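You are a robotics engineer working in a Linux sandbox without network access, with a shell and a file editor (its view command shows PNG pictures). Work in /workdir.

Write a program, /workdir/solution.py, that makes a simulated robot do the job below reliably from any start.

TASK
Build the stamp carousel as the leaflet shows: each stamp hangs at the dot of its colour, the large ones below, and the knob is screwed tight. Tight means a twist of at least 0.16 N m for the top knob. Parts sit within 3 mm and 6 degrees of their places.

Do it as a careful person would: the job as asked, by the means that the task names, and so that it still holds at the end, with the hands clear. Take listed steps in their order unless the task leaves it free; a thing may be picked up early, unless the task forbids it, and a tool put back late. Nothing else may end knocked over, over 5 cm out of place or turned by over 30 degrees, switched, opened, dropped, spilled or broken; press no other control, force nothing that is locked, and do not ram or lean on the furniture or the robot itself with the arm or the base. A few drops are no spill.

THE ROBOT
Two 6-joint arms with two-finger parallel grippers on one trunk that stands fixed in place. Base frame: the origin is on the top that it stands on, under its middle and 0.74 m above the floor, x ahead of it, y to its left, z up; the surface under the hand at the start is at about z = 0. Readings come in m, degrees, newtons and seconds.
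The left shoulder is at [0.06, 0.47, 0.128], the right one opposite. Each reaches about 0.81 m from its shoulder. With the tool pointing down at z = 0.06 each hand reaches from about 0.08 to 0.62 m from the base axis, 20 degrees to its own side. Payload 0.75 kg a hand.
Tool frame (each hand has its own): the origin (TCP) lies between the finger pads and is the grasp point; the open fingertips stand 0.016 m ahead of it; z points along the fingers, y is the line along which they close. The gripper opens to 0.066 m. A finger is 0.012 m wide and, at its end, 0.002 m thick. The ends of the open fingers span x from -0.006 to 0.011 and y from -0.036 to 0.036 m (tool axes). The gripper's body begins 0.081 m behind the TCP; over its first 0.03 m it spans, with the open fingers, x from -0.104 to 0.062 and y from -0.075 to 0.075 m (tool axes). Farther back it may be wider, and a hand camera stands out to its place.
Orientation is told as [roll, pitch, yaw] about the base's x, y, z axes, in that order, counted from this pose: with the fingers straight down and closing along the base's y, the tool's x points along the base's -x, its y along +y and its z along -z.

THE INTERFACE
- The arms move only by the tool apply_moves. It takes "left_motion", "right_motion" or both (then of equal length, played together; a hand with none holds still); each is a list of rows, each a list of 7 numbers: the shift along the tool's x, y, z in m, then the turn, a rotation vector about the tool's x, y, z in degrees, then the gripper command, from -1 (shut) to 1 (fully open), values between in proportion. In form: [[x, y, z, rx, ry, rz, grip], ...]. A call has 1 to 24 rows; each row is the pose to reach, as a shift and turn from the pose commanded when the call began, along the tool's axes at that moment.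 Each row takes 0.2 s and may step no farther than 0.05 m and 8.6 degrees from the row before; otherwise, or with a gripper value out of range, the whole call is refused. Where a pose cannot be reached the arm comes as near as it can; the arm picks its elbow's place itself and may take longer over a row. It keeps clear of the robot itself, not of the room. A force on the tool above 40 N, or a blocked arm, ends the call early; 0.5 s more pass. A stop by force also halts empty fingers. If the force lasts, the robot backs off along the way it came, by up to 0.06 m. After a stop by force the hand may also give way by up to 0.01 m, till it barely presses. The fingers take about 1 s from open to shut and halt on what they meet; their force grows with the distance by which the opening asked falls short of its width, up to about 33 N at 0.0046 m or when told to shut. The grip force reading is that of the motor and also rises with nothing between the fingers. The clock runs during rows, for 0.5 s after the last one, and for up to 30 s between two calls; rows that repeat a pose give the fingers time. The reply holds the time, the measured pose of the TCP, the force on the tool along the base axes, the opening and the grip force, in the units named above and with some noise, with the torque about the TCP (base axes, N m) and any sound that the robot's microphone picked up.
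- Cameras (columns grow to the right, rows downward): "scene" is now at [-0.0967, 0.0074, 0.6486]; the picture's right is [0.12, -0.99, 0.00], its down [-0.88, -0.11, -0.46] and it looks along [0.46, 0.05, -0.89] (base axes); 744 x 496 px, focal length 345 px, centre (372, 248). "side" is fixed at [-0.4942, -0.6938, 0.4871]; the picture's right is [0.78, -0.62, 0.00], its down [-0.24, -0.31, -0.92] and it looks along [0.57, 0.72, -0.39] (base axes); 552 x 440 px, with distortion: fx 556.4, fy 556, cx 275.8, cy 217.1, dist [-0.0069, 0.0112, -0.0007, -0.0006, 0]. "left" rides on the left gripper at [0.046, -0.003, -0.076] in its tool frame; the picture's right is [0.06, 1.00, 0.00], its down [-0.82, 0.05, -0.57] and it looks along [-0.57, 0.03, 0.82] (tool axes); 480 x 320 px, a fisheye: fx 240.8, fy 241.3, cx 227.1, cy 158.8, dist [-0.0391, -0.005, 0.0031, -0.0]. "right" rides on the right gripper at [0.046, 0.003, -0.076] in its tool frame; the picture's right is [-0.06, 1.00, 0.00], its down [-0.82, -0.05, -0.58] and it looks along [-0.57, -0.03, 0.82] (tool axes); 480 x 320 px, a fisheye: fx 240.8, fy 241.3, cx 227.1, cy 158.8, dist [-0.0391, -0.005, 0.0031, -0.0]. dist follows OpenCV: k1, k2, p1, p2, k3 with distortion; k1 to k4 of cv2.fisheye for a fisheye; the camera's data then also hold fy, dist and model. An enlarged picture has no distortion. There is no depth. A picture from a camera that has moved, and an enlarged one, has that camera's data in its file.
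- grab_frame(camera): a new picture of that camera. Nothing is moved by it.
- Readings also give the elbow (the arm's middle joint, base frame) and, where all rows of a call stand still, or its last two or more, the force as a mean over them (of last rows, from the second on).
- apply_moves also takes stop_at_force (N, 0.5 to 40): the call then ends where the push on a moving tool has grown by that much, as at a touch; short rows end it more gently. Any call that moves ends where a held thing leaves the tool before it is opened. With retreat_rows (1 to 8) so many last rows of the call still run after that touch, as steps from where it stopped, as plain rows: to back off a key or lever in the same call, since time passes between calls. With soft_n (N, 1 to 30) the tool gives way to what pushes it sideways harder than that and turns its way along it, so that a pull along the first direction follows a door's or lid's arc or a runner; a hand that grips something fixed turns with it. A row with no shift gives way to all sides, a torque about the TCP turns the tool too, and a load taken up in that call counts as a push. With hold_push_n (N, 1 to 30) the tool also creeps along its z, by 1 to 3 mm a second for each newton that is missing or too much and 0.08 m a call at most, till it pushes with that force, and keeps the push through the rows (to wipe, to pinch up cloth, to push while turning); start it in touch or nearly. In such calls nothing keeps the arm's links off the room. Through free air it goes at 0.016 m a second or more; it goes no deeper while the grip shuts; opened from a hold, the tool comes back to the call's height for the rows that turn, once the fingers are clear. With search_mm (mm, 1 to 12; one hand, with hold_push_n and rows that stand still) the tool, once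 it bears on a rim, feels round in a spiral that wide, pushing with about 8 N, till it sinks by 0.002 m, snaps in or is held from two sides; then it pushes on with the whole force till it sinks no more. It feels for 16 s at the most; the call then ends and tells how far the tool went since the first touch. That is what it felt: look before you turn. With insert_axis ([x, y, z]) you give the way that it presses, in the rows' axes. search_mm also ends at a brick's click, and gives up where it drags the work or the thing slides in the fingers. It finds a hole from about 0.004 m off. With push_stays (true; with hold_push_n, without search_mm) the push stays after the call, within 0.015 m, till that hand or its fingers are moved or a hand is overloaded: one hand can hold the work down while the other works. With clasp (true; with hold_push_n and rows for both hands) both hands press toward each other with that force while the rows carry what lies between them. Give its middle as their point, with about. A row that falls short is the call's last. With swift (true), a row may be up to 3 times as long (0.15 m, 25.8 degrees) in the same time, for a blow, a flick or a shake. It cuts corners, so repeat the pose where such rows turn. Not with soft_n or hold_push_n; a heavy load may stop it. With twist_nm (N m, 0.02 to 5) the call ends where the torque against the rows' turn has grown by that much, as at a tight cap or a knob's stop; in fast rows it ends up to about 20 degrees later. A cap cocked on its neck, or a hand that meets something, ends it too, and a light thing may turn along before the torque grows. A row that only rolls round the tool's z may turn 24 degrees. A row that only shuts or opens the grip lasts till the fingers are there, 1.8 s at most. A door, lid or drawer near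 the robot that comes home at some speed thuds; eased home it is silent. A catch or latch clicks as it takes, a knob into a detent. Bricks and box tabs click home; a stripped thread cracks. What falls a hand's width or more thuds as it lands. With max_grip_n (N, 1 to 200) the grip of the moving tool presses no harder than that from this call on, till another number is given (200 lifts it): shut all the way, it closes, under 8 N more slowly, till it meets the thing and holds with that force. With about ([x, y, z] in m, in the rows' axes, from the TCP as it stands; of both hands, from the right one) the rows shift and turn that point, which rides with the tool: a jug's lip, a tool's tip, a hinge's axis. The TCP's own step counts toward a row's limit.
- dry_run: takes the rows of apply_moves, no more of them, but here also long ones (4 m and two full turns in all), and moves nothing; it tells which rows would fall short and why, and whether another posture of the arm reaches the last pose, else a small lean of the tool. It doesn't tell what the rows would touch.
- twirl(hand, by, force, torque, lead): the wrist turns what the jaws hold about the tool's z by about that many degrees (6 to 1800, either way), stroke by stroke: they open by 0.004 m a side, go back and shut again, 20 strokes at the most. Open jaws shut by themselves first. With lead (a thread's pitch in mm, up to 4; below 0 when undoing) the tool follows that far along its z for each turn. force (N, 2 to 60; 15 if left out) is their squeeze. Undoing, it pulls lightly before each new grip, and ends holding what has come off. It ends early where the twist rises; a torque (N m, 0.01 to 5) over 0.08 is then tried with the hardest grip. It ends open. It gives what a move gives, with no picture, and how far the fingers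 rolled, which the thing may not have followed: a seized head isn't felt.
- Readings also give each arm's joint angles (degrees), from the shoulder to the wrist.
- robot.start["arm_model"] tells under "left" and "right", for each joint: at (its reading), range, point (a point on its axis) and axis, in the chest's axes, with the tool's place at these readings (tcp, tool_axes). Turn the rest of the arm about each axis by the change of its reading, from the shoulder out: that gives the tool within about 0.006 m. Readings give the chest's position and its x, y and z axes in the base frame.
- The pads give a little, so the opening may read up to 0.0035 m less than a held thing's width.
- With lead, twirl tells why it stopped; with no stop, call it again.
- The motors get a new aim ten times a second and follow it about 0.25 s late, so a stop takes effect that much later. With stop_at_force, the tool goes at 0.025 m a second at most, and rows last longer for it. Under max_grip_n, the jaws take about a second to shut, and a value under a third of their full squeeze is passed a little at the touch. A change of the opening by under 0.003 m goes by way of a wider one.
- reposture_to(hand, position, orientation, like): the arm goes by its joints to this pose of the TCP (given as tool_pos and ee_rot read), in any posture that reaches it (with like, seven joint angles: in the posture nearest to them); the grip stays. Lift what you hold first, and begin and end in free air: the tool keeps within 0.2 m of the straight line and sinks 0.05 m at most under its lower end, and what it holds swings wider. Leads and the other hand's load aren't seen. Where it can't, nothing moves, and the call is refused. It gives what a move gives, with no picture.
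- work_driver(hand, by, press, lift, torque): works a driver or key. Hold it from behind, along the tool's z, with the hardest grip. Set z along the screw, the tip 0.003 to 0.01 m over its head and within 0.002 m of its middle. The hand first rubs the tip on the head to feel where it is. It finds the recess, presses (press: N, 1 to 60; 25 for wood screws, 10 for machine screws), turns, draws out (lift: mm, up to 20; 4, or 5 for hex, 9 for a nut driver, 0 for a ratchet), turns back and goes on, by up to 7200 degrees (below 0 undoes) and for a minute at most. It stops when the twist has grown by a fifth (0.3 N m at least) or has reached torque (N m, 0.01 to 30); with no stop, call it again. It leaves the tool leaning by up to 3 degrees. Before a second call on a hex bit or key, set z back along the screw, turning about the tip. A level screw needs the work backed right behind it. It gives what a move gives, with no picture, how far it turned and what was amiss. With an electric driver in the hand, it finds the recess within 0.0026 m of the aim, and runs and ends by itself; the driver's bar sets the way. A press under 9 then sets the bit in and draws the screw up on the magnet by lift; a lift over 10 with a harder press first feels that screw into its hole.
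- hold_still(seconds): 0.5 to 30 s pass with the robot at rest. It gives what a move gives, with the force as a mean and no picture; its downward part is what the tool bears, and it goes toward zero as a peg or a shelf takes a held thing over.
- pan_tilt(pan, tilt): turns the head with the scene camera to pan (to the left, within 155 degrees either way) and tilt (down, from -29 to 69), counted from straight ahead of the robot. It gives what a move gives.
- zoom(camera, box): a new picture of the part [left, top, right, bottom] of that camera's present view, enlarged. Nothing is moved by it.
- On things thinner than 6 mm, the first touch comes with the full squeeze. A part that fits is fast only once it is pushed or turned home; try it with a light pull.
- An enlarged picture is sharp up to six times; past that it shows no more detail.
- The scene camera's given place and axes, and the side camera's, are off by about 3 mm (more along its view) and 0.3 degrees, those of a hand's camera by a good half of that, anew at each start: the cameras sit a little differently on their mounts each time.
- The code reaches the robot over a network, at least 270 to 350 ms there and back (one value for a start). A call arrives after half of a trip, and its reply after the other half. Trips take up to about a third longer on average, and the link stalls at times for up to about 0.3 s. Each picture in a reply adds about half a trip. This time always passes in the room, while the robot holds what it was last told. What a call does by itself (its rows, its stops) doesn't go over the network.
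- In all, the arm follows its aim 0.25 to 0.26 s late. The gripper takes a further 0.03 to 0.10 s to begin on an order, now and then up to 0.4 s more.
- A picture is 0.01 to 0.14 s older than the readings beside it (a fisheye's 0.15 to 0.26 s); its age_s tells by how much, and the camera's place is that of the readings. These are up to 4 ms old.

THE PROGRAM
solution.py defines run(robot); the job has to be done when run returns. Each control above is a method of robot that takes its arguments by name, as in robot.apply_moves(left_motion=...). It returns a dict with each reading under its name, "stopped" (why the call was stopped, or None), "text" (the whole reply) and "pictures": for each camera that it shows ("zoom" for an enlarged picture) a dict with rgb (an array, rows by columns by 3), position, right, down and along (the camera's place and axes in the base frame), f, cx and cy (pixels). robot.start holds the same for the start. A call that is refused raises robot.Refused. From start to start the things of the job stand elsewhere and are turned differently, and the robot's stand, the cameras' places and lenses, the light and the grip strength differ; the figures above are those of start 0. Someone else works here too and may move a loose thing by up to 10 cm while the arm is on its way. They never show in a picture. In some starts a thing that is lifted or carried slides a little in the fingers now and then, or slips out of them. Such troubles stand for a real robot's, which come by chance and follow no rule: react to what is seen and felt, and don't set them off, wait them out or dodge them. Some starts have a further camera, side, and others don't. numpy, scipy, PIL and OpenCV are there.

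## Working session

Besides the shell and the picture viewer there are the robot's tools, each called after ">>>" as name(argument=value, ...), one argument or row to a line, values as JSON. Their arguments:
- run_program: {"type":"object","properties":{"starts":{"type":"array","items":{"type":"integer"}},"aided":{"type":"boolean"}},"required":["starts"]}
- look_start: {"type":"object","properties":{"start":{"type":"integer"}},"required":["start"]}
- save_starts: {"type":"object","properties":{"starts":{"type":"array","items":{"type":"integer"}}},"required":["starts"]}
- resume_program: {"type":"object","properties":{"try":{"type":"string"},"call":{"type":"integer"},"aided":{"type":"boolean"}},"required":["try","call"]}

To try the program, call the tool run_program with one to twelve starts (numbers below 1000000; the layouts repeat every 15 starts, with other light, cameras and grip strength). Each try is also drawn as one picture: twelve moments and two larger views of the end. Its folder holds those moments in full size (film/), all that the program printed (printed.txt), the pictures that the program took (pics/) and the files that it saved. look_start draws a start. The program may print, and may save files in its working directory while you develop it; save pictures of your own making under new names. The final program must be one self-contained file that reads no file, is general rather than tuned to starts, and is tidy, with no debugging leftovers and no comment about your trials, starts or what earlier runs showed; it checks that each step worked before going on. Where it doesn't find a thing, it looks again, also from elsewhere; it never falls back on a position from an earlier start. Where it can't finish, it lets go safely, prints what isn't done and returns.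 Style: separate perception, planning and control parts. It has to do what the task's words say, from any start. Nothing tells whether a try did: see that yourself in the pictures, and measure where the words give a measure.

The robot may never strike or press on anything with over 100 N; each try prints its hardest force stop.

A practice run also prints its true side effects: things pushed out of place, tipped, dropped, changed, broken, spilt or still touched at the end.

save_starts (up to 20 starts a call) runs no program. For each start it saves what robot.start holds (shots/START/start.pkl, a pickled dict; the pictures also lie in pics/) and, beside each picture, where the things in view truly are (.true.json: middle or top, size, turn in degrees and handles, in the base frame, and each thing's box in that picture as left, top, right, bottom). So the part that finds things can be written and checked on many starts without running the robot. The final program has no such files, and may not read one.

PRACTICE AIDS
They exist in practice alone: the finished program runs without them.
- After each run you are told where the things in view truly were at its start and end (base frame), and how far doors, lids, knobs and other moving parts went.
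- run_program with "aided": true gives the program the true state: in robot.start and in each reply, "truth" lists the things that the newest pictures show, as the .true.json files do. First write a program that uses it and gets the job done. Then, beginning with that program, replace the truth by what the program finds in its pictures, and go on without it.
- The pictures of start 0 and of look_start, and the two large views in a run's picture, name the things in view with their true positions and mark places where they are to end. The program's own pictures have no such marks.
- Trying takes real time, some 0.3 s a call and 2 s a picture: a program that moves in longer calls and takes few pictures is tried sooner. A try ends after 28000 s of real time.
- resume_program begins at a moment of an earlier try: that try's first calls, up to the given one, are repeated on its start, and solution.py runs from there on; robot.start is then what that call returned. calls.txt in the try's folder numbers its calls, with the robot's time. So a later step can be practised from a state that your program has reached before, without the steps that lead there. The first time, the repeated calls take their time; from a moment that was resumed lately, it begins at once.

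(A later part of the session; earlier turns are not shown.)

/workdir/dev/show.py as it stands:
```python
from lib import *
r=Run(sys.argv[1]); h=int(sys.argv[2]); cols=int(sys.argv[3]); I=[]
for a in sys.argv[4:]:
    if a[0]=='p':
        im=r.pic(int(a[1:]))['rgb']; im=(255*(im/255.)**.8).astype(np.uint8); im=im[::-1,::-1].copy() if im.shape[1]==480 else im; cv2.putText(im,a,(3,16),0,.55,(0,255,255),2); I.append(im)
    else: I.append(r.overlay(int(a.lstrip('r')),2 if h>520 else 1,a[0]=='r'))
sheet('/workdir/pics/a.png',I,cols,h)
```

```bash
cd /workdir/runs; f(){ awk -v a=$2 -v b=$3 '{n=substr($1,2)+0} n>=a&&n<=b' $1/log.txt | grep -v -E " fit |route|stock" | cut -c1-175; echo; }; f 017_start16 162 165; f 017_start28 268 276; f 017_start24 362 371;  f 017_start18 377 560 | grep -E "==|--|hung|seen small" | uniq -f2 | head -40
```

```text
[162 244s]   -- look_closer pink large stamp
[164 274s]     travel right [ 138. -292.  100.] miss [0.5 0.3 0.5] q [ 68. -26. 140.  -2.  65.   3.] F [2.6, 5.2, 1.6] w 38.0
[165 274s]     seen pink large stamp right [ 135.7 -224.9   25.9] tilt 98.2 yaw 158.3 err [-0.9  0.5  0.2] true tilt 97
[165 274s]   LOSE pink large stamp [ 135.7 -224.9   25.9] tilt 98.2 yaw 158.3 err [-0.9  0.5  0.2] true tilt 97
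[165 274s] SETBACK there is no way to take the pink large stamp
[165 274s] == recover

[269 449s]     travel right [ 141. -207.   89.] miss [ 0.5 -0.2  1.1] q [ 73. -15. 134.   2.  48.   3.] F [0.4, 0.5, 3.2] w 38.0
[270 449s]     seen red large stamp right [ 139.7 -206.     8.2] tilt 0.4 yaw -0.0 err [-9.4 -3.2 -0.3] true tilt 0
[271 452s]     glide miss [-0.   0.3  0.6] F [0.9, 1.0, 3.2] w 38.0
[272 453s]     grip (0, 25) 22.8 F [0.6, 0.3, 3.8] w 21.6
[273 455s]     glide miss [ 0.2 -0.5  0.1] F [0.6, -0.1, -4.5] w 21.6 load [ 139.5 -206.4   30.3] tilt 0.4 yaw -0.0 err [-8.6 -2.6 -0.2] true tilt 1
[275 458s]   >> apply_moves stopped in row 7 (right hand): the held thing left the tool; the commanded pose is now the measured one
[275 458s]   LOSE red large stamp [ 158.7 -112.    58.3] tilt 0.7 yaw 4.5 no truth
[276 460s] SETBACK the red large stamp slipped out of the right hand
[276 460s] == recover

[362 601s]     grip (0, 25) 20.0 F [-1.5, 2.4, -0.1] w 15.7
[363 603s]     glide miss [-0.2  0.4 -1. ] F [1.2, 0.8, -3.7] w 15.7 load [  11.  -347.1   29.4] tilt 0.1 yaw 0.0 err [-0.  -0.   0.9] true tilt 0
[366 613s]     travel right [112. -91. 181.] miss [0.2 0.1 0.5] q [ 76.   2.  97.  13.  77. 108.] F [-0.9, -7.5, -2.1] w 15.7 load [108.1 -88.6 128.5] tilt 0.3 yaw -142.8 err 
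[367 613s]     held white small stamp right [ 1.4  0.1 -0.7] [11.7 -0.1] err [ 0.3 -2.3  0.4] true tilt 1
[367 613s]     seen small wheel right [160.3 -45.7 148.1] tilt 0.3 yaw 75.8 err [ 0.3 -0.5  0.1] true tilt 0
[368 615s]     glide miss [-0.4  0.6  1.9] F [-2.3, -6.2, -3.2] w 15.7 load [116.1 -81.5 129.8] tilt 0.2 yaw -142.9 err [ 1.1 -0.5  1.3] true tilt 0
[369 620s]     glide miss [-0.1 -1.5  0.6] F [1.0, -0.2, 2.8] w 15.7 load [174.2 -83.3 125.3] tilt 0.6 yaw -142.9 err [ 1.3 -1.1 -0.2] true tilt 0
[370 620s]     UNSEEN white small stamp right
[370 620s]     UNSEEN white small stamp right
[370 620s] SETBACK the white small stamp does not show in the fingers
[371 622s]     glide miss [ 0.8  0.3 -0.6] F [3.0, 8.3, 0.7] w 15.7 load [ 183.3 -109.7  127.3] tilt 0.3 yaw -143.2 err [ 1.3 -1.6 -0.2] true tilt 0
[371 622s] == recover

[377 565s] == recover
[380 570s]     seen small wheel scene [131.2  17.5 148.2] tilt 0.1 yaw 54.6 err [0.3 0.6 0.2] true tilt 0
[399 570s] == hang_next small wheel
[436 570s]   -- take right white small stamp 
[447 925s]     seen small wheel right [131.1  17.6 148.1] tilt 0.1 yaw 54.3 err [0.2 0.7 0.1] true tilt 0
[450 930s]     seen small wheel right [131.1  17.5 148.2] tilt 0.2 yaw 82.3 err [-0.8  0.6  0.2] true tilt 0
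[454 936s]     seen small wheel right [131.2  17.4 148.2] tilt 0.2 yaw 82.7 err [-0.8 -0.4  0.2] true tilt 0
[454 936s]     hung white small stamp right rad/tan/z [-0.2 -0.2  1.6] tilt 0.7 err [-0.6  0.3 -0.1] true tilt 0
[454 936s] == hang_next small wheel
[475 942s]   -- take right white small stamp 
[478 1057s]     hung white small stamp right rad/tan/z [-0.2 -0.1  1.9] tilt 0.8 err [-0.5  0.2  0.1] true tilt 0
[483 1065s]     seen small wheel right [131.2  17.5 148.2] tilt 0.3 yaw 84.0 err [-0.8 -0.3  0.2] true tilt 0
[487 1070s]     seen small wheel right [131.3  17.6 148.2] tilt 0.3 yaw 84.1 err [-0.7 -0.2  0.2] true tilt 0
[487 1070s]     hung white small stamp right rad/tan/z [0.9 0.3 1.9] tilt 0.9 err [-0.2 -0.3  0.3] true tilt 0
[487 1070s] == hang_next small wheel
[508 1077s]   -- take right white small stamp 
[511 1191s]     hung white small stamp right rad/tan/z [0.9 0.5 2. ] tilt 0.9 err [-0.  -0.4  0.4] true tilt 0
[517 1201s]     seen small wheel right [131.2  17.6 148.2] tilt 0.4 yaw 84.5 err [ 0.2 -0.2  0.2] true tilt 0
[523 1207s]     seen small wheel right [131.2  17.6 148.2] tilt 0.3 yaw 84.6 err [ 0.3 -0.2  0.2] true tilt 0
[523 1207s]     hung white small stamp right rad/tan/z [-0.  -0.7  2.1] tilt 0.8 err [-0.1 -0.2  0.5] true tilt 0
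[523 1207s] == hang_next small wheel
[544 1214s]   -- take right white small stamp 
[547 1333s]     hung white small stamp right rad/tan/z [ 0.  -0.6  2.2] tilt 0.9 err [-0.1 -0.2  0.6] true tilt 0
[553 1342s]     seen small wheel right [131.2  17.7 148.2] tilt 0.4 yaw 82.9 err [-0.8 -0.1  0.2] true tilt 0
[557 1347s]     seen small wheel right [131.2  17.6 148.2] tilt 0.3 yaw 82.7 err [-0.7 -0.2  0.2] true tilt 0
[557 1347s]     hung white small stamp right rad/tan/z [-0.2  0.   1.9] tilt 0.7 err [-0.4 -0.7  0.3] true tilt 0
[557 1347s] == hang_next small wheel
```

```bash
cd /workdir/dev; grep -E "^\[370 .* fit" ../runs/017_start24/log.txt | cut -c1-120; python3 show.py 017_start24 420 2 p366 p370; cp ../pics/a.png ../pics/b.png; python3 show.py 017_start18 420 2 p380 p383;  python3 -c "
import cv2,numpy as np
a=cv2.imread('/workdir/pics/a.png');b=cv2.imread('/workdir/pics/b.png');cv2.imwrite('/workdir/pics/a.png',np.hstack([b,a]))"
```

```text
[370 620s]       fit 506 right SMALL_STAMP 1 share 0.92 n 24 [-0.4 -0.1  0.8] [-0.6  0.2  0. ] chi 1 0.1s
[370 620s]       fit 507 right SMALL_STAMP 1 share 0.92 n 24 [-0.4 -0.1  0.8] [-0.6  0.2  0. ] chi 1 0.0sTraceback (most recent call last):
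  File "/workdir/dev/show.py", line 5, in <module>
    im=r.pic(int(a[1:]))['rgb']; im=(255*(im/255.)**.8).astype(np.uint8); im=im[::-1,::-1].copy() if im.shape[1]==480 else im; cv2.putText(im,a,(3,16),0,.55,(0,255,255),2); I.append(im)
       ~~~~~^^^^^^^^^^^^
  File "/workdir/dev/lib.py", line 41, in pic
    p=dict(s.pics[i])
           ~~~~~~^^^
KeyError: 366
Traceback (most recent call last):
  File "<string>", line 3, in <module>
    a=cv2.imread('/workdir/pics/a.png');b=cv2.imread('/workdir/pics/b.png');cv2.imwrite('/workdir/pics/a.png',np.hstack([b,a]))
                                                                                                              ~~~~~~~~~^^^^^^^
ValueError: all the input array dimensions except for the concatenation axis must match exactly, but along dimension 0, the array at index 0 has size 800 and the array at index 1 has size 420
```

View /workdir/pics/a.png

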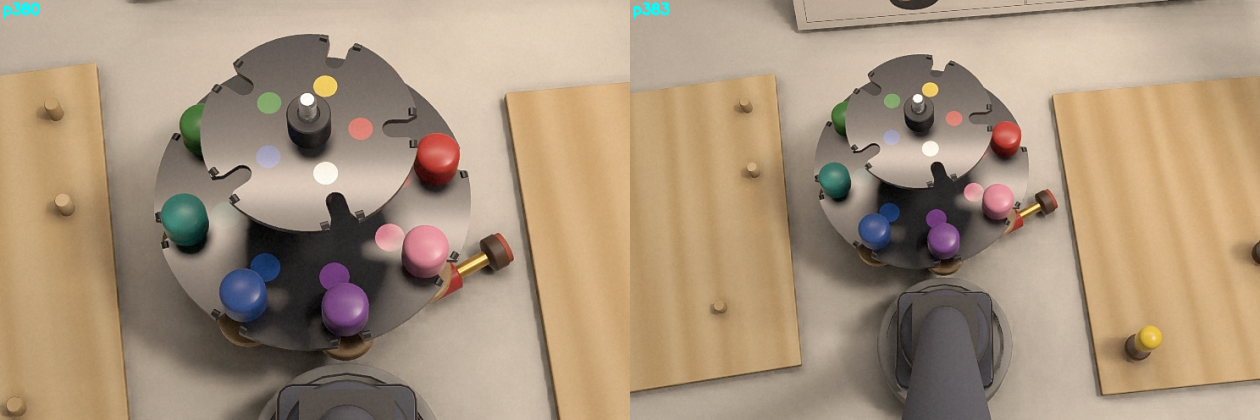

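```bash
cd /workdir; ls; wc -l src/*.py; cat mk; cat src/90_job.py
```

```text
__pycache__
dev
mk
mont.py
old
pics
runs
shots
solution.py
src
start0
   138 src/10_geometry.py
    51 src/20_chain.py
   211 src/30_shapes.py
   149 src/35_parts.py
   232 src/40_views.py
   164 src/45_belief.py
   363 src/50_survey.py
   215 src/60_planning.py
   163 src/70_arm.py
   200 src/75_handling.py
   296 src/80_steps.py
    93 src/90_job.py
  2275 total
#!/bin/bash
cd /workdir; cat src/*.py $1 dev/hook.py > solution.py; python3 -m py_compile solution.py; date
class Job:
    """Works through the leaflet, and picks up the work again after a setback."""

    PATIENCE = 7
    MOST_STEPS = 90

    def __init__(self, robot):
        self.robot, self.handler = robot, Handler(robot)
        self.world = self.handler.world
        self.inspected = []
        self.tight = False

    def steps_left(self):
        """(what, how) for each step that is not done, in the leaflet's order."""
        handler, world = self.handler, self.world
        if not handler.stamp_arm:
            yield "finding the parts", handler.survey
        for sleeve, wheel in zip((world.short_sleeve, world.long_sleeve), world.wheels):
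            for part in (sleeve, wheel):
                if not part.fitted:
                    yield f"putting on the {part.name}", partial(self.thread, part)
            names = [stamp.name for stamp in wheel.stamps if not wheel.holds(stamp)]
            if wheel not in self.inspected:
                if names:
                    yield f"hanging the {', '.join(names)}", partial(self.hang_next, wheel)
                yield f"checking the {wheel.name}", partial(self.inspect, wheel)
        if not world.knob.fitted:
            yield "putting on the knob", self.start_knob
        if not self.tight:
            yield "tightening the knob", self.tighten

    def review(self):
        """Steps back and looks at how things now stand."""
        self.handler.park()
        if not self.world.foot.lost:
            self.world.review_carousel()
        self.handler.take_stock([part for part in self.world.kit if part.loose and part.bearer])

    def thread(self, part):
        self.review()
        Threader(self.handler).thread(part)

    def hang_next(self, wheel):
        Hanger(self.handler, wheel).hang_next()

    def inspect(self, wheel):
        self.review()
        self.handler.take_stock(wheel.stamps)
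        if any(stamp.lost for stamp in wheel.stamps):
            raise Setback(f"a stamp is missing from the {wheel.name}")
        self.inspected.append(wheel)

    def start_knob(self):
        Threader(self.handler).stand_knob()

    def tighten(self):
        Tightener(self.handler).tighten()
        self.tight = True

    def recover(self):
        self.review()
        self.world.search()

    def finish(self):
        """Puts down whatever is held, takes the hands clear and tells how the job stands."""
        for _ in range(3):
            with suppress(Setback, self.robot.Refused):
                for arm in self.handler.arms.values():
                    if arm.load:
                        self.handler.set_down(arm)
                self.handler.park()
        left = [what for what, _ in self.steps_left()]
        print("Not done: " + "; ".join(left) if left else "The carousel is built and the knob is tight.")

    def run(self):
        setbacks = 0
        for _ in range(self.MOST_STEPS):
            if setbacks >= self.PATIENCE or not any(self.steps_left()):
                break
            try:
                if setbacks:
                    self.recover()
                _, step = next(self.steps_left())
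                step()
                setbacks = 0
            except (Setback, self.robot.Refused) as trouble:
                print(f"Setback: {trouble}")
                setbacks += 1
        self.finish()


def run(robot):
    Job(robot).run()
```

```bash
cd /workdir; cat src/50_survey.py
```

```text
# =============================================================================
# Perception: finding parts on the table
# =============================================================================


def likely_places(view, shape, stance, middle, reach, count):
    """The poses, shifted from stance to within reach of middle, that lie best on the edges."""
    pitch, cell = max(2 * MM, shape.size / 25 if shape.size < 0.2 else 4 * MM), 40
    cells = int(np.ceil(2 * reach / (pitch * cell)))
    ticks = (np.arange(cells * cell) - (cells * cell - 1) / 2) * pitch
    grid = flat(middle) + np.dstack([*np.meshgrid(ticks, ticks), np.zeros((len(ticks),) * 2)])
    blur = max(1.0, 0.6 * pitch * view.focal[0] / norm(middle - view.pose.p))
    field = cv2.GaussianBlur(view.ridges, (0, 0), blur) * blur * 2.5
    field[[0, -1]] = field[:, [0, -1]] = 0
    score = np.zeros(grid.shape[:2], np.float32)
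    for row, column in itertools.product(range(0, len(ticks), cell), repeat=2):
        window = np.s_[row:row + cell, column:column + cell]
        centre = grid[window].mean((0, 1))
        outline = Outline(view, [(shape, stance + centre)])
        if len(outline) < 30:
            continue
        chosen = np.linspace(0, len(outline) - 1, 60).astype(int)
        pixels = view.project(outline.points[chosen, None] + (grid[window] - centre).reshape(-1, 3))
        nx, ny = outline.normals[chosen].T
        match = np.einsum("nmk,kn->nm", sample(field, pixels), [nx * nx - ny * ny, 2 * nx * ny])
        score[window] = np.clip(match, 0, 0.8).mean(0).reshape(cell, cell)
    peaks = (score >= cv2.dilate(score, np.ones((9, 9)))) & (abs(grid - flat(middle)) < reach).all(2)
    return [(score[peaks][k], stance + grid[peaks][k]) for k in np.argsort(-score[peaks])[:count]]


class Part(Frame):
    """A thing of the job. It is lost, loose on the table, held by a hand, or fitted to its bearer."""

    def __init__(self, table, kind, bearer=None, colour=None):
        super().__init__(table, Pose(), np.zeros((6, 6)))
        self.kind, self.shape, self.bearer = kind, kind.shape, bearer
        self.colour = colour or kind.colours[0]
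        self.name = f"{colour} {kind.name}" if colour else kind.name
        self.lost = True

    @property
    def loose(self):
        return not self.lost and isinstance(self.parent, Anchor)

    @property
    def held(self):
        return isinstance(self.parent, Tool)

    @property
    def fitted(self):
        return self.parent is self.bearer

    @property
    def standing(self):
        return self.pose.tilt < 40 * DEG

    @property
    def middle(self):
        return self.pose(self.shape.middle)

    @property
    def skin(self):
        return self.pose(self.shape.skin)

    @property
    def handle(self):
        """The point by which it is gripped."""
        return self.pose(UP * self.kind.grip_height * MM)

    @property
    def seat(self):
        """The pose in which it is to be let go."""
        if isinstance(self.bearer, Wheel):
            return self.bearer.pose @ Pose(self.bearer.hook(self))
        return self.bearer.pose @ Pose(UP * self.kind.seat * MM)

    @property
    def misfit(self):
        """How far its handle is from where it is to be let go."""
        return self.handle - self.seat(UP * self.kind.grip_height * MM)

    def sway(self, shift, angle):
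        """Covariance of a shift, and a turn about the handle."""
        carry = carry_twist(self.handle, self.pose.p)
        return carry @ spread(shift, angle) @ carry.T

    def turn_over(self):
        """Counts the other end of a sleeve as its top."""
        self.local = self.local @ Pose(2 * self.shape.middle, turn([np.pi, 0, 0]))
        self.loosen(spread(1, 1))


class Wheel(Part):
    """A wheel with the stamps that belong on it; dots tells each slot's colour."""

    def __init__(self, table, kind, bearer, stamp_kind):
        super().__init__(table, kind, bearer)
        self.stamps = [Part(table, stamp_kind, self, colour) for colour in stamp_kind.colours]
        self.dots, self.dots_known = list(stamp_kind.colours), False
        self.plate = self.shape.pieces["plate"]

    def slot(self, stamp):
        """The direction of a stamp's slot in the wheel's frame."""
        return heading(2 * np.pi * self.dots.index(stamp.colour) / len(self.dots))

    def hook(self, stamp):
        """Where a stamp hangs, in the wheel's frame."""
        return self.slot(stamp) * self.plate.seat + UP * (self.plate.thick - HEAD_BOTTOM)

    def holds(self, stamp):
        """Whether a stamp hangs straight at the end of its slot."""
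        return (stamp.fitted and norm(stamp.misfit[:2]) < 2.3 * MM
                and abs(stamp.misfit[2]) < 3 * MM and stamp.local.tilt < 4.5 * DEG)

    def spin(self, angle):
        self.local = self.local @ Pose(R=turn(UP * angle))
        self.loosen(spread(0, [0, 0, 2 * bool(angle)]))

    def read_dots(self, view, outline):
        """Learns the dots' colours; later, tells from them whether it has spun by whole slots."""
        count = len(self.dots)
        unlike = np.zeros((count, count))
        for k in range(count):
            rim = self.shape.pieces[f"dot{k}"].points
            if (outline.names == f"dot{k}").sum() >= 0.9 * len(rim):
                seen = view.paint(self.pose(rim.mean(0)), 2.5 * MM)
                unlike[k] = [colour_gap(seen, name) for name in self.dots]
        if not self.dots_known:
            self.dots = [self.dots[k] for k in linear_sum_assignment(unlike)[1]]
            self.dots_known = True
            return False
        costs = np.array([np.trace(np.roll(unlike, -k, axis=1)) for k in range(count)])
        spun = int(np.argmin(costs)) if costs.min() < costs[0] - 0.25 else 0
        self.spin(-2 * np.pi * spun / count)
        return spun > 0


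class World:
    """Everything that is known about the robot's hands, its cameras and the parts."""

    TILE = 0.16
    TILES = [np.array([x, y, 0.0]) for x in (0.11, -0.03, 0.36) for y in (0, -0.24, 0.24, -0.48, 0.48)]

    def __init__(self, robot):
        self.belief = Belief()
        self.table = table = Anchor(self.belief, Pose())
        self.tools = {hand: Tool(self.belief, robot.start, hand) for hand in ("left", "right")}
        self.cameras = {hand: Camera(robot, hand, tool, spread(2, 0.2))
                        for hand, tool in self.tools.items()}
        head = Anchor(self.belief, View(robot.start["pictures"]["scene"]).pose)
        self.overhead = Camera(robot, "scene", head, spread([3, 3, 6], 0.35))
        self.fixtures = list(MAST)
        self.foot, self.leaflet = Part(table, FOOT), Part(table, LEAFLET)
        self.short_sleeve, self.long_sleeve, self.knob = (
            Part(table, kind, self.foot) for kind in (SHORT_SLEEVE, LONG_SLEEVE, KNOB))
        self.large_wheel = Wheel(table, LARGE_WHEEL, self.foot, LARGE_STAMP)
        self.small_wheel = Wheel(table, SMALL_WHEEL, self.foot, SMALL_STAMP)
        self.wheels = [self.large_wheel, self.small_wheel]
        self.parts = [frame for frame in self.belief.frames if isinstance(frame, Part)]
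        self.kit = [part for part in self.parts if part is not self.leaflet]

    def solids(self, without=()):
        """(shape, pose) of the fixtures, the hands and the parts whose place is known."""
        hands = [(hand_shape(tool.width), tool.pose) for tool in self.tools.values()
                 if tool not in without]
        return self.fixtures + hands + [(part.shape, part.pose) for part in self.parts
                                        if not part.lost and part not in without]

    def lose(self, part):
        part.place(self.table, part.pose, np.zeros((6, 6)))
        part.lost = True

    @property
    def missing(self):
        return [part for part in self.kit if part.lost]

    # -- following parts that are roughly where they are expected

    def screens(self, view, middle, size, without=()):
        """The solids that may hide some of a ball in a view."""
        tool = view.camera.parent
        solids = self.solids([tool, *without])
        if isinstance(tool, Tool):
            solids.append((Fingers(tool.width), tool.pose))
        ray = middle - view.pose.p
        return [(shape, pose) for shape, pose in solids
                for other in [pose(shape.middle) - view.pose.p]
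                if norm(other) - shape.size < norm(ray) + size
                and norm(unit(other) - unit(ray)) < size / norm(ray) + shape.size / norm(other)]

    def relate(self, view, frames, origin, size):
        """How frames move against the camera with the state's errors, and the doubt of that."""
        slopes = np.mean([f.slopes(origin) for f in frames], axis=0) - view.camera.slopes(origin)
        ray = origin - view.pose.p
        doubt = slopes @ self.belief.cov @ slopes.T + spread(0.2, 0.4 * MM / size / DEG)
        doubt[:3, :3] += np.outer(ray, ray) * (0.3 * MM / size) ** 2
        return slopes, doubt

    def accept(self, view, frames, fit, size):
        """Takes a fit into the belief."""
        slopes, before = self.relate(view, frames, fit.guess.p, size)
        after = np.linalg.inv(np.linalg.inv(before) + fit.info)
        step = after @ np.linalg.solve(fit.cov, fit.step)
        self.belief.correct(slopes, step, before, after)
        view.pose = view.camera.pose

    def sight(self, view, *parts, slack=None, least=0.55):
        """Fits parts to a view as one group; the fit, or None if they don't show there.

        slack is a further doubt about a single part, tried if it shows poorly where it should be.
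        """
        guess = Pose(np.mean([part.pose.p for part in parts], axis=0))
        middle = np.mean([part.middle for part in parts], axis=0)
        size = max(norm(part.middle - middle) + part.shape.size for part in parts)
        things = [(part.shape, part.pose + -guess.p) for part in parts]
        screens = self.screens(view, middle, size, parts)
        doubt = self.relate(view, parts, guess.p, size)[1]
        fit = fit_pose(view, things, guess, doubt, screens)
        strained = fit.step @ np.linalg.solve(doubt, fit.step) > 20
        if slack is not None and (fit.share < 0.85 or strained):
            other = fit_pose(view, things, guess, doubt + slack, screens, tries=5)
            if other.share >= max(least, fit.share + (-0.02 if strained else 0.08)):
                parts[0].loosen(slack)
                fit = other
        if fit.share < least or fit.support < 25:
            return None
        self.accept(view, parts, fit, size)
        return fit

    def match(self, view, part, pose, cov, without=()):
        """Fits a part near a pose in a view, without taking it into the belief."""
        screens = self.screens(view, pose(part.shape.middle), part.shape.size, [part, *without])
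        return fit_pose(view, [(part.shape, Pose())], pose, cov, screens, tries=1)

    def unseen(self, parts):
        """Those parts that the head should see at their places, and does not."""
        view = parts and self.overhead.view(np.vstack([part.skin for part in parts]), 0.01)
        fits = [self.match(view, part, part.pose, spread([2.5, 2.5, 2], 1)) for part in parts]
        return [part for part, fit in zip(parts, fits) if len(fit.outline) > 35 and fit.share < 0.6]

    def sight_wheel(self, view, wheel):
        """Follows a wheel on the post; whether it shows, turned about as expected."""
        wheel.loosen(spread(0.05, [0.4, 0.4, 1]))
        self.foot.loosen(spread([0.3, 0.3, 0], 0))
        fit = self.sight(view, wheel, slack=spread(0.1, [0.5, 0.5, 5]), least=0.5)
        return bool(fit) and not wheel.read_dots(view, fit.outline)

    def review_carousel(self):
        """Finds the foot and the wheels on it again, after they may have been pushed or spun."""
        foot, view = self.foot, self.overhead.view(self.foot.skin, 0.04)
        foot.loosen(spread([1, 1, 0], 0))
        if not self.sight(view, foot, slack=spread([4, 4, 0], 0)):
            view = self.overhead.view(foot.skin, 0.12)
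            self.sight(view, foot, *(part for part in self.kit if part.parent is foot),
                       slack=spread([40, 40, 0], 0), least=0.4)
        for wheel in reversed(self.wheels):
            if wheel.fitted:
                best = max((self.match(view, wheel, wheel.pose @ stance, spread(2, [1, 1, 2]),
                                       wheel.stamps) for stance in wheel.kind.stances),
                           key=lambda fit: fit.support)
                wheel.spin(best.pose.yaw - wheel.pose.yaw)
                wheel.read_dots(view, best.outline)
                self.sight_wheel(view, wheel)

    def sight_fingers(self, hand):
        """Finds how a hand's camera sits from the fingers in its picture."""
        tool = self.tools[hand]
        fingers = Fingers(tool.width)
        view = self.cameras[hand].view(tool.pose(fingers.edges(None)[0]), 3 * MM)
        fit = fit_pose(view, [(fingers, Pose())], tool.pose,
                       self.relate(view, [tool], tool.pose.p, 1.0)[1])
        if fit.share > 0.6:
            self.accept(view, [tool], fit, 1.0)
        return fit.share > 0.6

    # -- finding parts that may be anywhere

    def find_leaflet(self, view):
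        """Finds the leaflet roughly, so that the hands can keep off it."""
        score, pose = max((place for stance in LEAFLET.stances for place in likely_places(
            view, LEAFLET.shape, stance, np.array([0.36, 0, 0]), 0.24, 1)), key=lambda p: p[0])
        self.leaflet.place(self.table, pose, np.zeros((6, 6)))
        self.leaflet.lost = score < 0.36

    def search_table(self, undisturbed=False):
        """Looks over the table for the missing parts, tile by tile."""
        tiles = list(self.TILES)
        while tiles and self.missing:
            tiles.sort(key=lambda tile: 0 if undisturbed else norm(tile - self.missing[0].pose.p))
            middle = tiles.pop(0) + UP * BOARD_TOP * (1 if undisturbed else 0.5)
            view = self.overhead.view(middle + UP * 0.022, self.TILE + 0.01)
            self.spot(view, self.missing, middle, self.TILE, undisturbed)

    def search(self):
        """Looks for missing parts on their seats, on the table and on top of the wheels."""
        for part in self.missing:
            if part.bearer and not part.bearer.lost and norm(part.misfit[:2]) < 0.1:
                self.spot(self.overhead.view(part.seat(part.shape.skin), 0.02), [part],
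                          part.seat.p, 0.006, undisturbed=True)
                if not part.lost:
                    part.attach(part.bearer)
        self.search_table()
        for wheel in self.wheels:
            if wheel.fitted and self.missing:
                self.spot(self.overhead.view(wheel.skin, 0.03), self.missing,
                          wheel.pose(UP * wheel.plate.thick), wheel.plate.radius + 0.02)

    def spot(self, view, parts, middle, reach, undisturbed=False):
        """Finds lost parts that rest at the level of middle, and within reach of it, in a view.

        Undisturbed parts stand at just that level; others may lie, and be a little higher or lower.
        """
        for toppled in (False,) if undisturbed else (False, True):
            finds = []
            for kind in dict.fromkeys(part.kind for part in parts if part.lost):
                alike = [part for part in parts if part.lost and part.kind is kind]
                level, give = (0, 0.3) if kind is FOOT else (middle[2], 0.5 if undisturbed else 5)
                stances = [s + UP * level for s in (kind.toppled if toppled else kind.stances)]
                cov = spread([100, 100, give], [0.4 * give, 0.4 * give, 10 * (len(stances) > 1)])
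                finds += [(self.merit(view, part, fit), part, fit, cov)
                          for fit in self.fits(view, alike, stances, middle, reach)
                          for part in alike]
            for merit, part, fit, cov in sorted(finds, key=lambda find: -find[0]):
                if merit > 0.58 and part.lost and self.vacant(fit.pose(part.shape.skin)):
                    self.enter(view, part, fit, cov)

    def fits(self, view, alike, stances, middle, reach):
        """Fits of parts of one kind at their likeliest places in a view."""
        shape, count = alike[0].shape, len(alike) + 3 + len(stances) // 4
        places = [place for stance in stances
                  for place in likely_places(view, shape, stance, middle, reach, 16)]
        places = (pose for score, pose in sorted(places, key=lambda place: -place[0])
                  if score > 0.27 and self.vacant(pose(shape.skin)))
        angle = min(2.5 * MM / shape.size / DEG, 5)
        cov = spread([1.5, 1.5, 2], [angle / 3, angle / 3, angle])
        return [self.match(view, alike[0], pose, cov) for pose in itertools.islice(places, count)]

    def vacant(self, skin):
        """Whether a part with this surface would keep out of all that is known."""
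        return gaps(skin, self.solids()).min() > -3.5 * MM

    @staticmethod
    def merit(view, part, fit):
        """How well a fit suits a part, by its edges and its colour."""
        if fit.support < 0.35 * len(part.shape.edges(fit.pose.inv()(view.pose.p))[0]):
            return 0
        if part.colour is None:
            return fit.share
        height = part.shape.middle[2] if "tube" in part.shape.pieces else part.kind.grip_height * MM
        seen = view.paint(fit.pose(UP * height), 0.35 * part.kind.grip_width * MM)
        if min(part.kind.colours, key=lambda name: colour_gap(seen, name)) != part.colour:
            return 0
        return fit.share - colour_gap(seen, part.colour)

    def enter(self, view, part, fit, cov):
        """Takes a part as found."""
        part.place(self.table, fit.guess, cov)
        part.lost = False
        self.accept(view, [part], fit, part.shape.size)
        if isinstance(part, Wheel):
            part.read_dots(view, fit.outline)
```

```bash
cd /workdir; cat src/60_planning.py
```

```text
# =============================================================================
# Planning: grasps, routes and the order of the stamps
# =============================================================================

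HOVER = UP * 0.03
UNFIT = 10.0


def opening_for(part):
    return (part.kind.grip_width + 15) * MM


def carrying(grasp, place, towards):
    """The tool's pose that has a part, held at grasp, at a place, with the hand facing towards."""
    stood = grasp.inv()
    spin = towards - bearing(np.cross(stood.R[:, 1], UP))
    return Pose(place.p, turn(swing(UP, place.axis)) @ turn(UP * spin)) @ stood


def joint_steps(chain, a, b, pitch, angle):
    """Even steps from joint angles a to b, that one included."""
    count = int(max(norm(chain.pose(a).p - chain.pose(b).p) / pitch, abs(b - a).max() / angle)) + 1
    return [a + (b - a) * (k + 1) / count for k in range(count)]


class Planner:
    """Weighs poses and ways of one hand among the things as they now stand.

    A cost near 0 is comfortable; from UNFIT on, something would be hit or is out of reach.
    """

    ROOM_BEHIND = {"left": 0.165, "right": 0.27}
    BASE = Shape(plinth=Lathe([(104, 0), (104, 85)]), shoulder=Lathe([(77, 85), (77, 150)]),
                 motors=Lathe([(62, 150), (62, 180)]))

    def __init__(self, world, hand, width=None, load=None, grasp=None, ignoring=(), margin=0.012):
        self.tool, self.margin = world.tools[hand], margin
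        self.chain, self.room = self.tool.chain, self.ROOM_BEHIND[hand]
        self.solids = world.solids([self.tool, load, *ignoring])
        self.hand = hand_shape(width or self.tool.width).skin
        self.skin = self.hand
        if load is not None:
            self.grasp = grasp or load.local
            self.skin = np.vstack([self.hand, self.grasp(load.shape.skin)])

    def facing(self, point):
        return bearing(point - self.chain.shoulder)

    def strain(self, q):
        """The cost of nearing joint limits, a straight joint, the room behind or a barred posture."""
        slack = np.r_[np.minimum(q - self.chain.limits[:, 0], self.chain.limits[:, 1] - q),
                      q[4] - 10 * DEG, q[2] - self.chain.crook - 14 * DEG,
                      [norm(q - barred) - 2.5 * DEG for barred in self.tool.barred]] / (5 * DEG)
        behind = self.chain.upper * np.sin(-q[1]) * abs(np.sin(q[0]))
        return (np.maximum(1 - np.r_[slack, (self.room - behind) / 0.02 + 0.5], 0) ** 2).sum()

    def costs(self, path):
        """The cost of each of some joint angles."""
        points = np.vstack([self.tool.pose_at(q)(self.skin) for q in path])
        gap = np.minimum(gaps(points, self.solids), 3 * points[:, 2] + 0.6 * self.margin)
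        gap = gap.reshape(len(path), -1).min(1)
        read = np.vstack([self.chain.pose(q)(self.hand) for q in path]) - flat(self.chain.shoulder)
        own = self.BASE.gap(read).reshape(len(path), -1).min(1)
        return UNFIT * (np.maximum(1 - gap / self.margin, 0) ** 2
                        + np.maximum(0.7 - own / 0.014, 0) ** 2 + [self.strain(q) for q in path])

    def cost(self, *poses):
        """The cost of taking some poses, with a small liking for an unrolled wrist."""
        path = [self.tool.joints(pose) for pose in poses]
        return self.costs(path).max() + 0.5 * path[0][3] ** 2 + 0.3 * path[0][5] ** 2

    def best_facing(self, *places):
        """The cost and the bearing with which the hand best has its load at some places."""
        bearings = self.facing(places[0].p) + np.arange(-120, 121, 15) * DEG
        return min((self.cost(*(carrying(self.grasp, place, towards) for place in places)), towards)
                   for towards in bearings)

    def best_goal(self, goals):
        """The cost, bearing and point that suit best to stand the load at one of some goals."""
        best = (np.inf, None, None)
        for dislike, point in sorted(goals, key=lambda goal: goal[0]):
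            if dislike + 0.3 < best[0]:
                cost, towards = self.best_facing(Pose(point + UP * 2 * MM), Pose(point + HOVER))
                best = min(best, (cost + dislike, towards, point), key=lambda choice: choice[0])
        return best

    def route(self, goal):
        """Joint angles at the corners of the cheapest way to a pose, over what stands between."""
        def lifted(pose):
            out = unit(flat(pose.p - self.chain.shoulder))
            shifts = [UP * rise + out * away for rise in (0.025, 0.05, 0.08, 0.12, 0.18)
                      for away in (0, 0.04, -0.05)]
            return [self.tool.joints(pose + shift) for shift in [0 * UP, *shifts]]

        def length(a, b):
            return norm(self.chain.pose(a).p - self.chain.pose(b).p)

        def leg(a, b):
            costs = self.costs(joint_steps(self.chain, a, b, 0.011, 6 * DEG))
            return length(a, b) + 0.1 * costs.sum()

        ups, downs = lifted(self.tool.pose), lifted(goal)
        start, end = ups[0], downs[0]
        ups = [(leg(start, q), q) for q in ups]
        downs = [(leg(end, q), q) for q in downs]
        best, least = None, np.inf
        for (first, a), (last, b) in sorted(itertools.product(ups, downs),
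                                            key=lambda pair: pair[0][0] + pair[1][0]):
            if first + last + length(a, b) < least:
                cost = first + last + leg(a, b)
                if cost < least:
                    best, least = [a, b, end], cost
        return best


def grasps(part, facing, leans):
    """(dislike, tool's pose) for ways to take a part between level jaws."""
    axis = part.pose.axis
    if part.standing:
        lean_to = turn(swing(UP, axis))
        turns = [(0.15 * rank, lean_to @ leaning(facing + yaw * DEG, lean * DEG))
                 for rank, lean in enumerate(leans) for yaw in range(-135, 136, 15)]
        pads = [(0, part.kind.pad), (1.2, part.kind.pad + [3 * MM, 0, 0])]
    else:
        turns = [(0.03 * abs(45 - lean), leaning(bearing(-side * axis), side * lean * DEG))
                 for side in (1, -1) for lean in (52, 42, 34, 26)]
        pads = [(0, np.array([3, 0, 12]) * MM)]
    return [(a + b, Pose(part.handle - R @ pad, R)) for a, R in turns for b, pad in pads]


def plan_grasp(world, hands, part, leans, goals=None):
    """The best (hand, tool's pose) to take a part, or None.

    Goals are (dislike, point); the part must then be fit to be stood at one of them.
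    """
    options, onward, others = [], {}, list(world.tools.values())
    for hand in hands:
        planner = Planner(world, hand, opening_for(part), ignoring=[part, *others], margin=0.008)
        options += [(dislike + planner.cost(pose, pose + HOVER), hand, pose)
                    for dislike, pose in grasps(part, planner.facing(part.handle), leans)]
    best, least = None, UNFIT
    for cost, hand, pose in sorted(options, key=lambda option: option[0]):
        grasp = pose.inv() @ part.pose
        hold = (hand, *grasp.p.round(3))
        if cost < least and goals and hold not in onward:
            planner = Planner(world, hand, opening_for(part), part, grasp, others)
            onward[hold] = planner.best_goal(goals)[0]
        if cost + onward.get(hold, 0) < least:
            best, least = (hand, pose), cost + onward.get(hold, 0)
    return best


def lookouts(world, hand, point):
    """Poses from which a hand's camera sees a point on the table from different sides."""
    planner = Planner(world, hand, margin=0.025)
    for side in (0, 50, -50):
        towards = planner.facing(point) + side * DEG
        poses = (Pose(flat(point) - back * heading(towards) + UP * height, leaning(towards, 0))
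                 for back, height in ((0.06, 0.1), (0.1, 0.11), (0.1, 0.17), (0.12, 0.23)))
        yield from itertools.islice((pose for pose in poses if planner.cost(pose) < 3), 1)


class Hanging:
    """Plans how a hand brings stamps to a wheel, turning it from one slot to the next."""

    ARC = 55 * DEG
    RAISED = 9 * MM

    def __init__(self, world, hand, wheel):
        self.world, self.wheel = world, wheel
        self.station = bearing(world.tools[hand].chain.shoulder - wheel.pose.p)
        base = wheel.stamps[0].shape.pieces["base"].r.max()
        self.outside = wheel.plate.radius + base + 8 * MM

    def angle(self, stamp):
        """How far a stamp's slot is turned from the side that faces the arm."""
        return wrap(bearing(self.wheel.pose.R @ self.wheel.slot(stamp)) - self.station)

    def place(self, angle, radius, raised=RAISED):
        """A stamp's pose at an angle and radius, raised above the height at which it hangs."""
        level = Pose(self.wheel.pose.p, turn(swing(UP, self.wheel.pose.axis)))
        return level @ Pose(radius * heading(self.station + angle)
                            + UP * (self.wheel.plate.thick - HEAD_BOTTOM + raised))

    def entry_costs(self, stamp):
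        """The cost of bringing a stamp up to its slot, as a function of that slot's angle."""
        solids = self.world.solids([stamp, self.wheel, *self.world.tools.values(),
                                    *(other for other in self.wheel.stamps if other.fitted)])
        angles = np.linspace(-1.3, 1.3, 29) * self.ARC
        least = [gaps(np.vstack([self.place(angle, radius)(stamp.shape.skin)
                                 for radius in (self.outside, self.wheel.plate.radius)]),
                      solids).min() for angle in angles]
        costs = UNFIT * np.maximum(1 - (np.array(least) - 0.003) / 0.009, 0) ** 2 + angles ** 2
        return lambda angle: np.interp(wrap(angle), angles, costs, *[UNFIT + abs(wrap(angle))] * 2)

    def next_stamp(self, stamps):
        """The cost of the stamp whose slot stands best, and that stamp."""
        return min(((self.entry_costs(stamp)(self.angle(stamp)), stamp) for stamp in stamps),
                   key=lambda choice: choice[0])

    def crank(self, stamp):
        """The hung stamp by which best to turn the wheel for another stamp's slot, if any."""
        wanted = np.sign(self.angle(stamp)) * 0.5 * self.ARC
        hung = [other for other in self.wheel.stamps
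                if other.fitted and abs(self.angle(other)) < 2 * self.ARC]
        return min(hung, key=lambda other: abs(self.angle(other) - wanted), default=None)

    def release_angle(self, stamp, later):
        """The angle to which to turn a stamp's slot so that one of the later ones stands well."""
        now = self.angle(stamp)
        slots = [(self.entry_costs(other), self.angle(other) - now) for other in later]
        return min(np.linspace(-self.ARC, self.ARC, 45), key=lambda angle: angle ** 2 + min(
            (cost(apart + angle) for cost, apart in slots), default=9 * (angle - now) ** 2))
```

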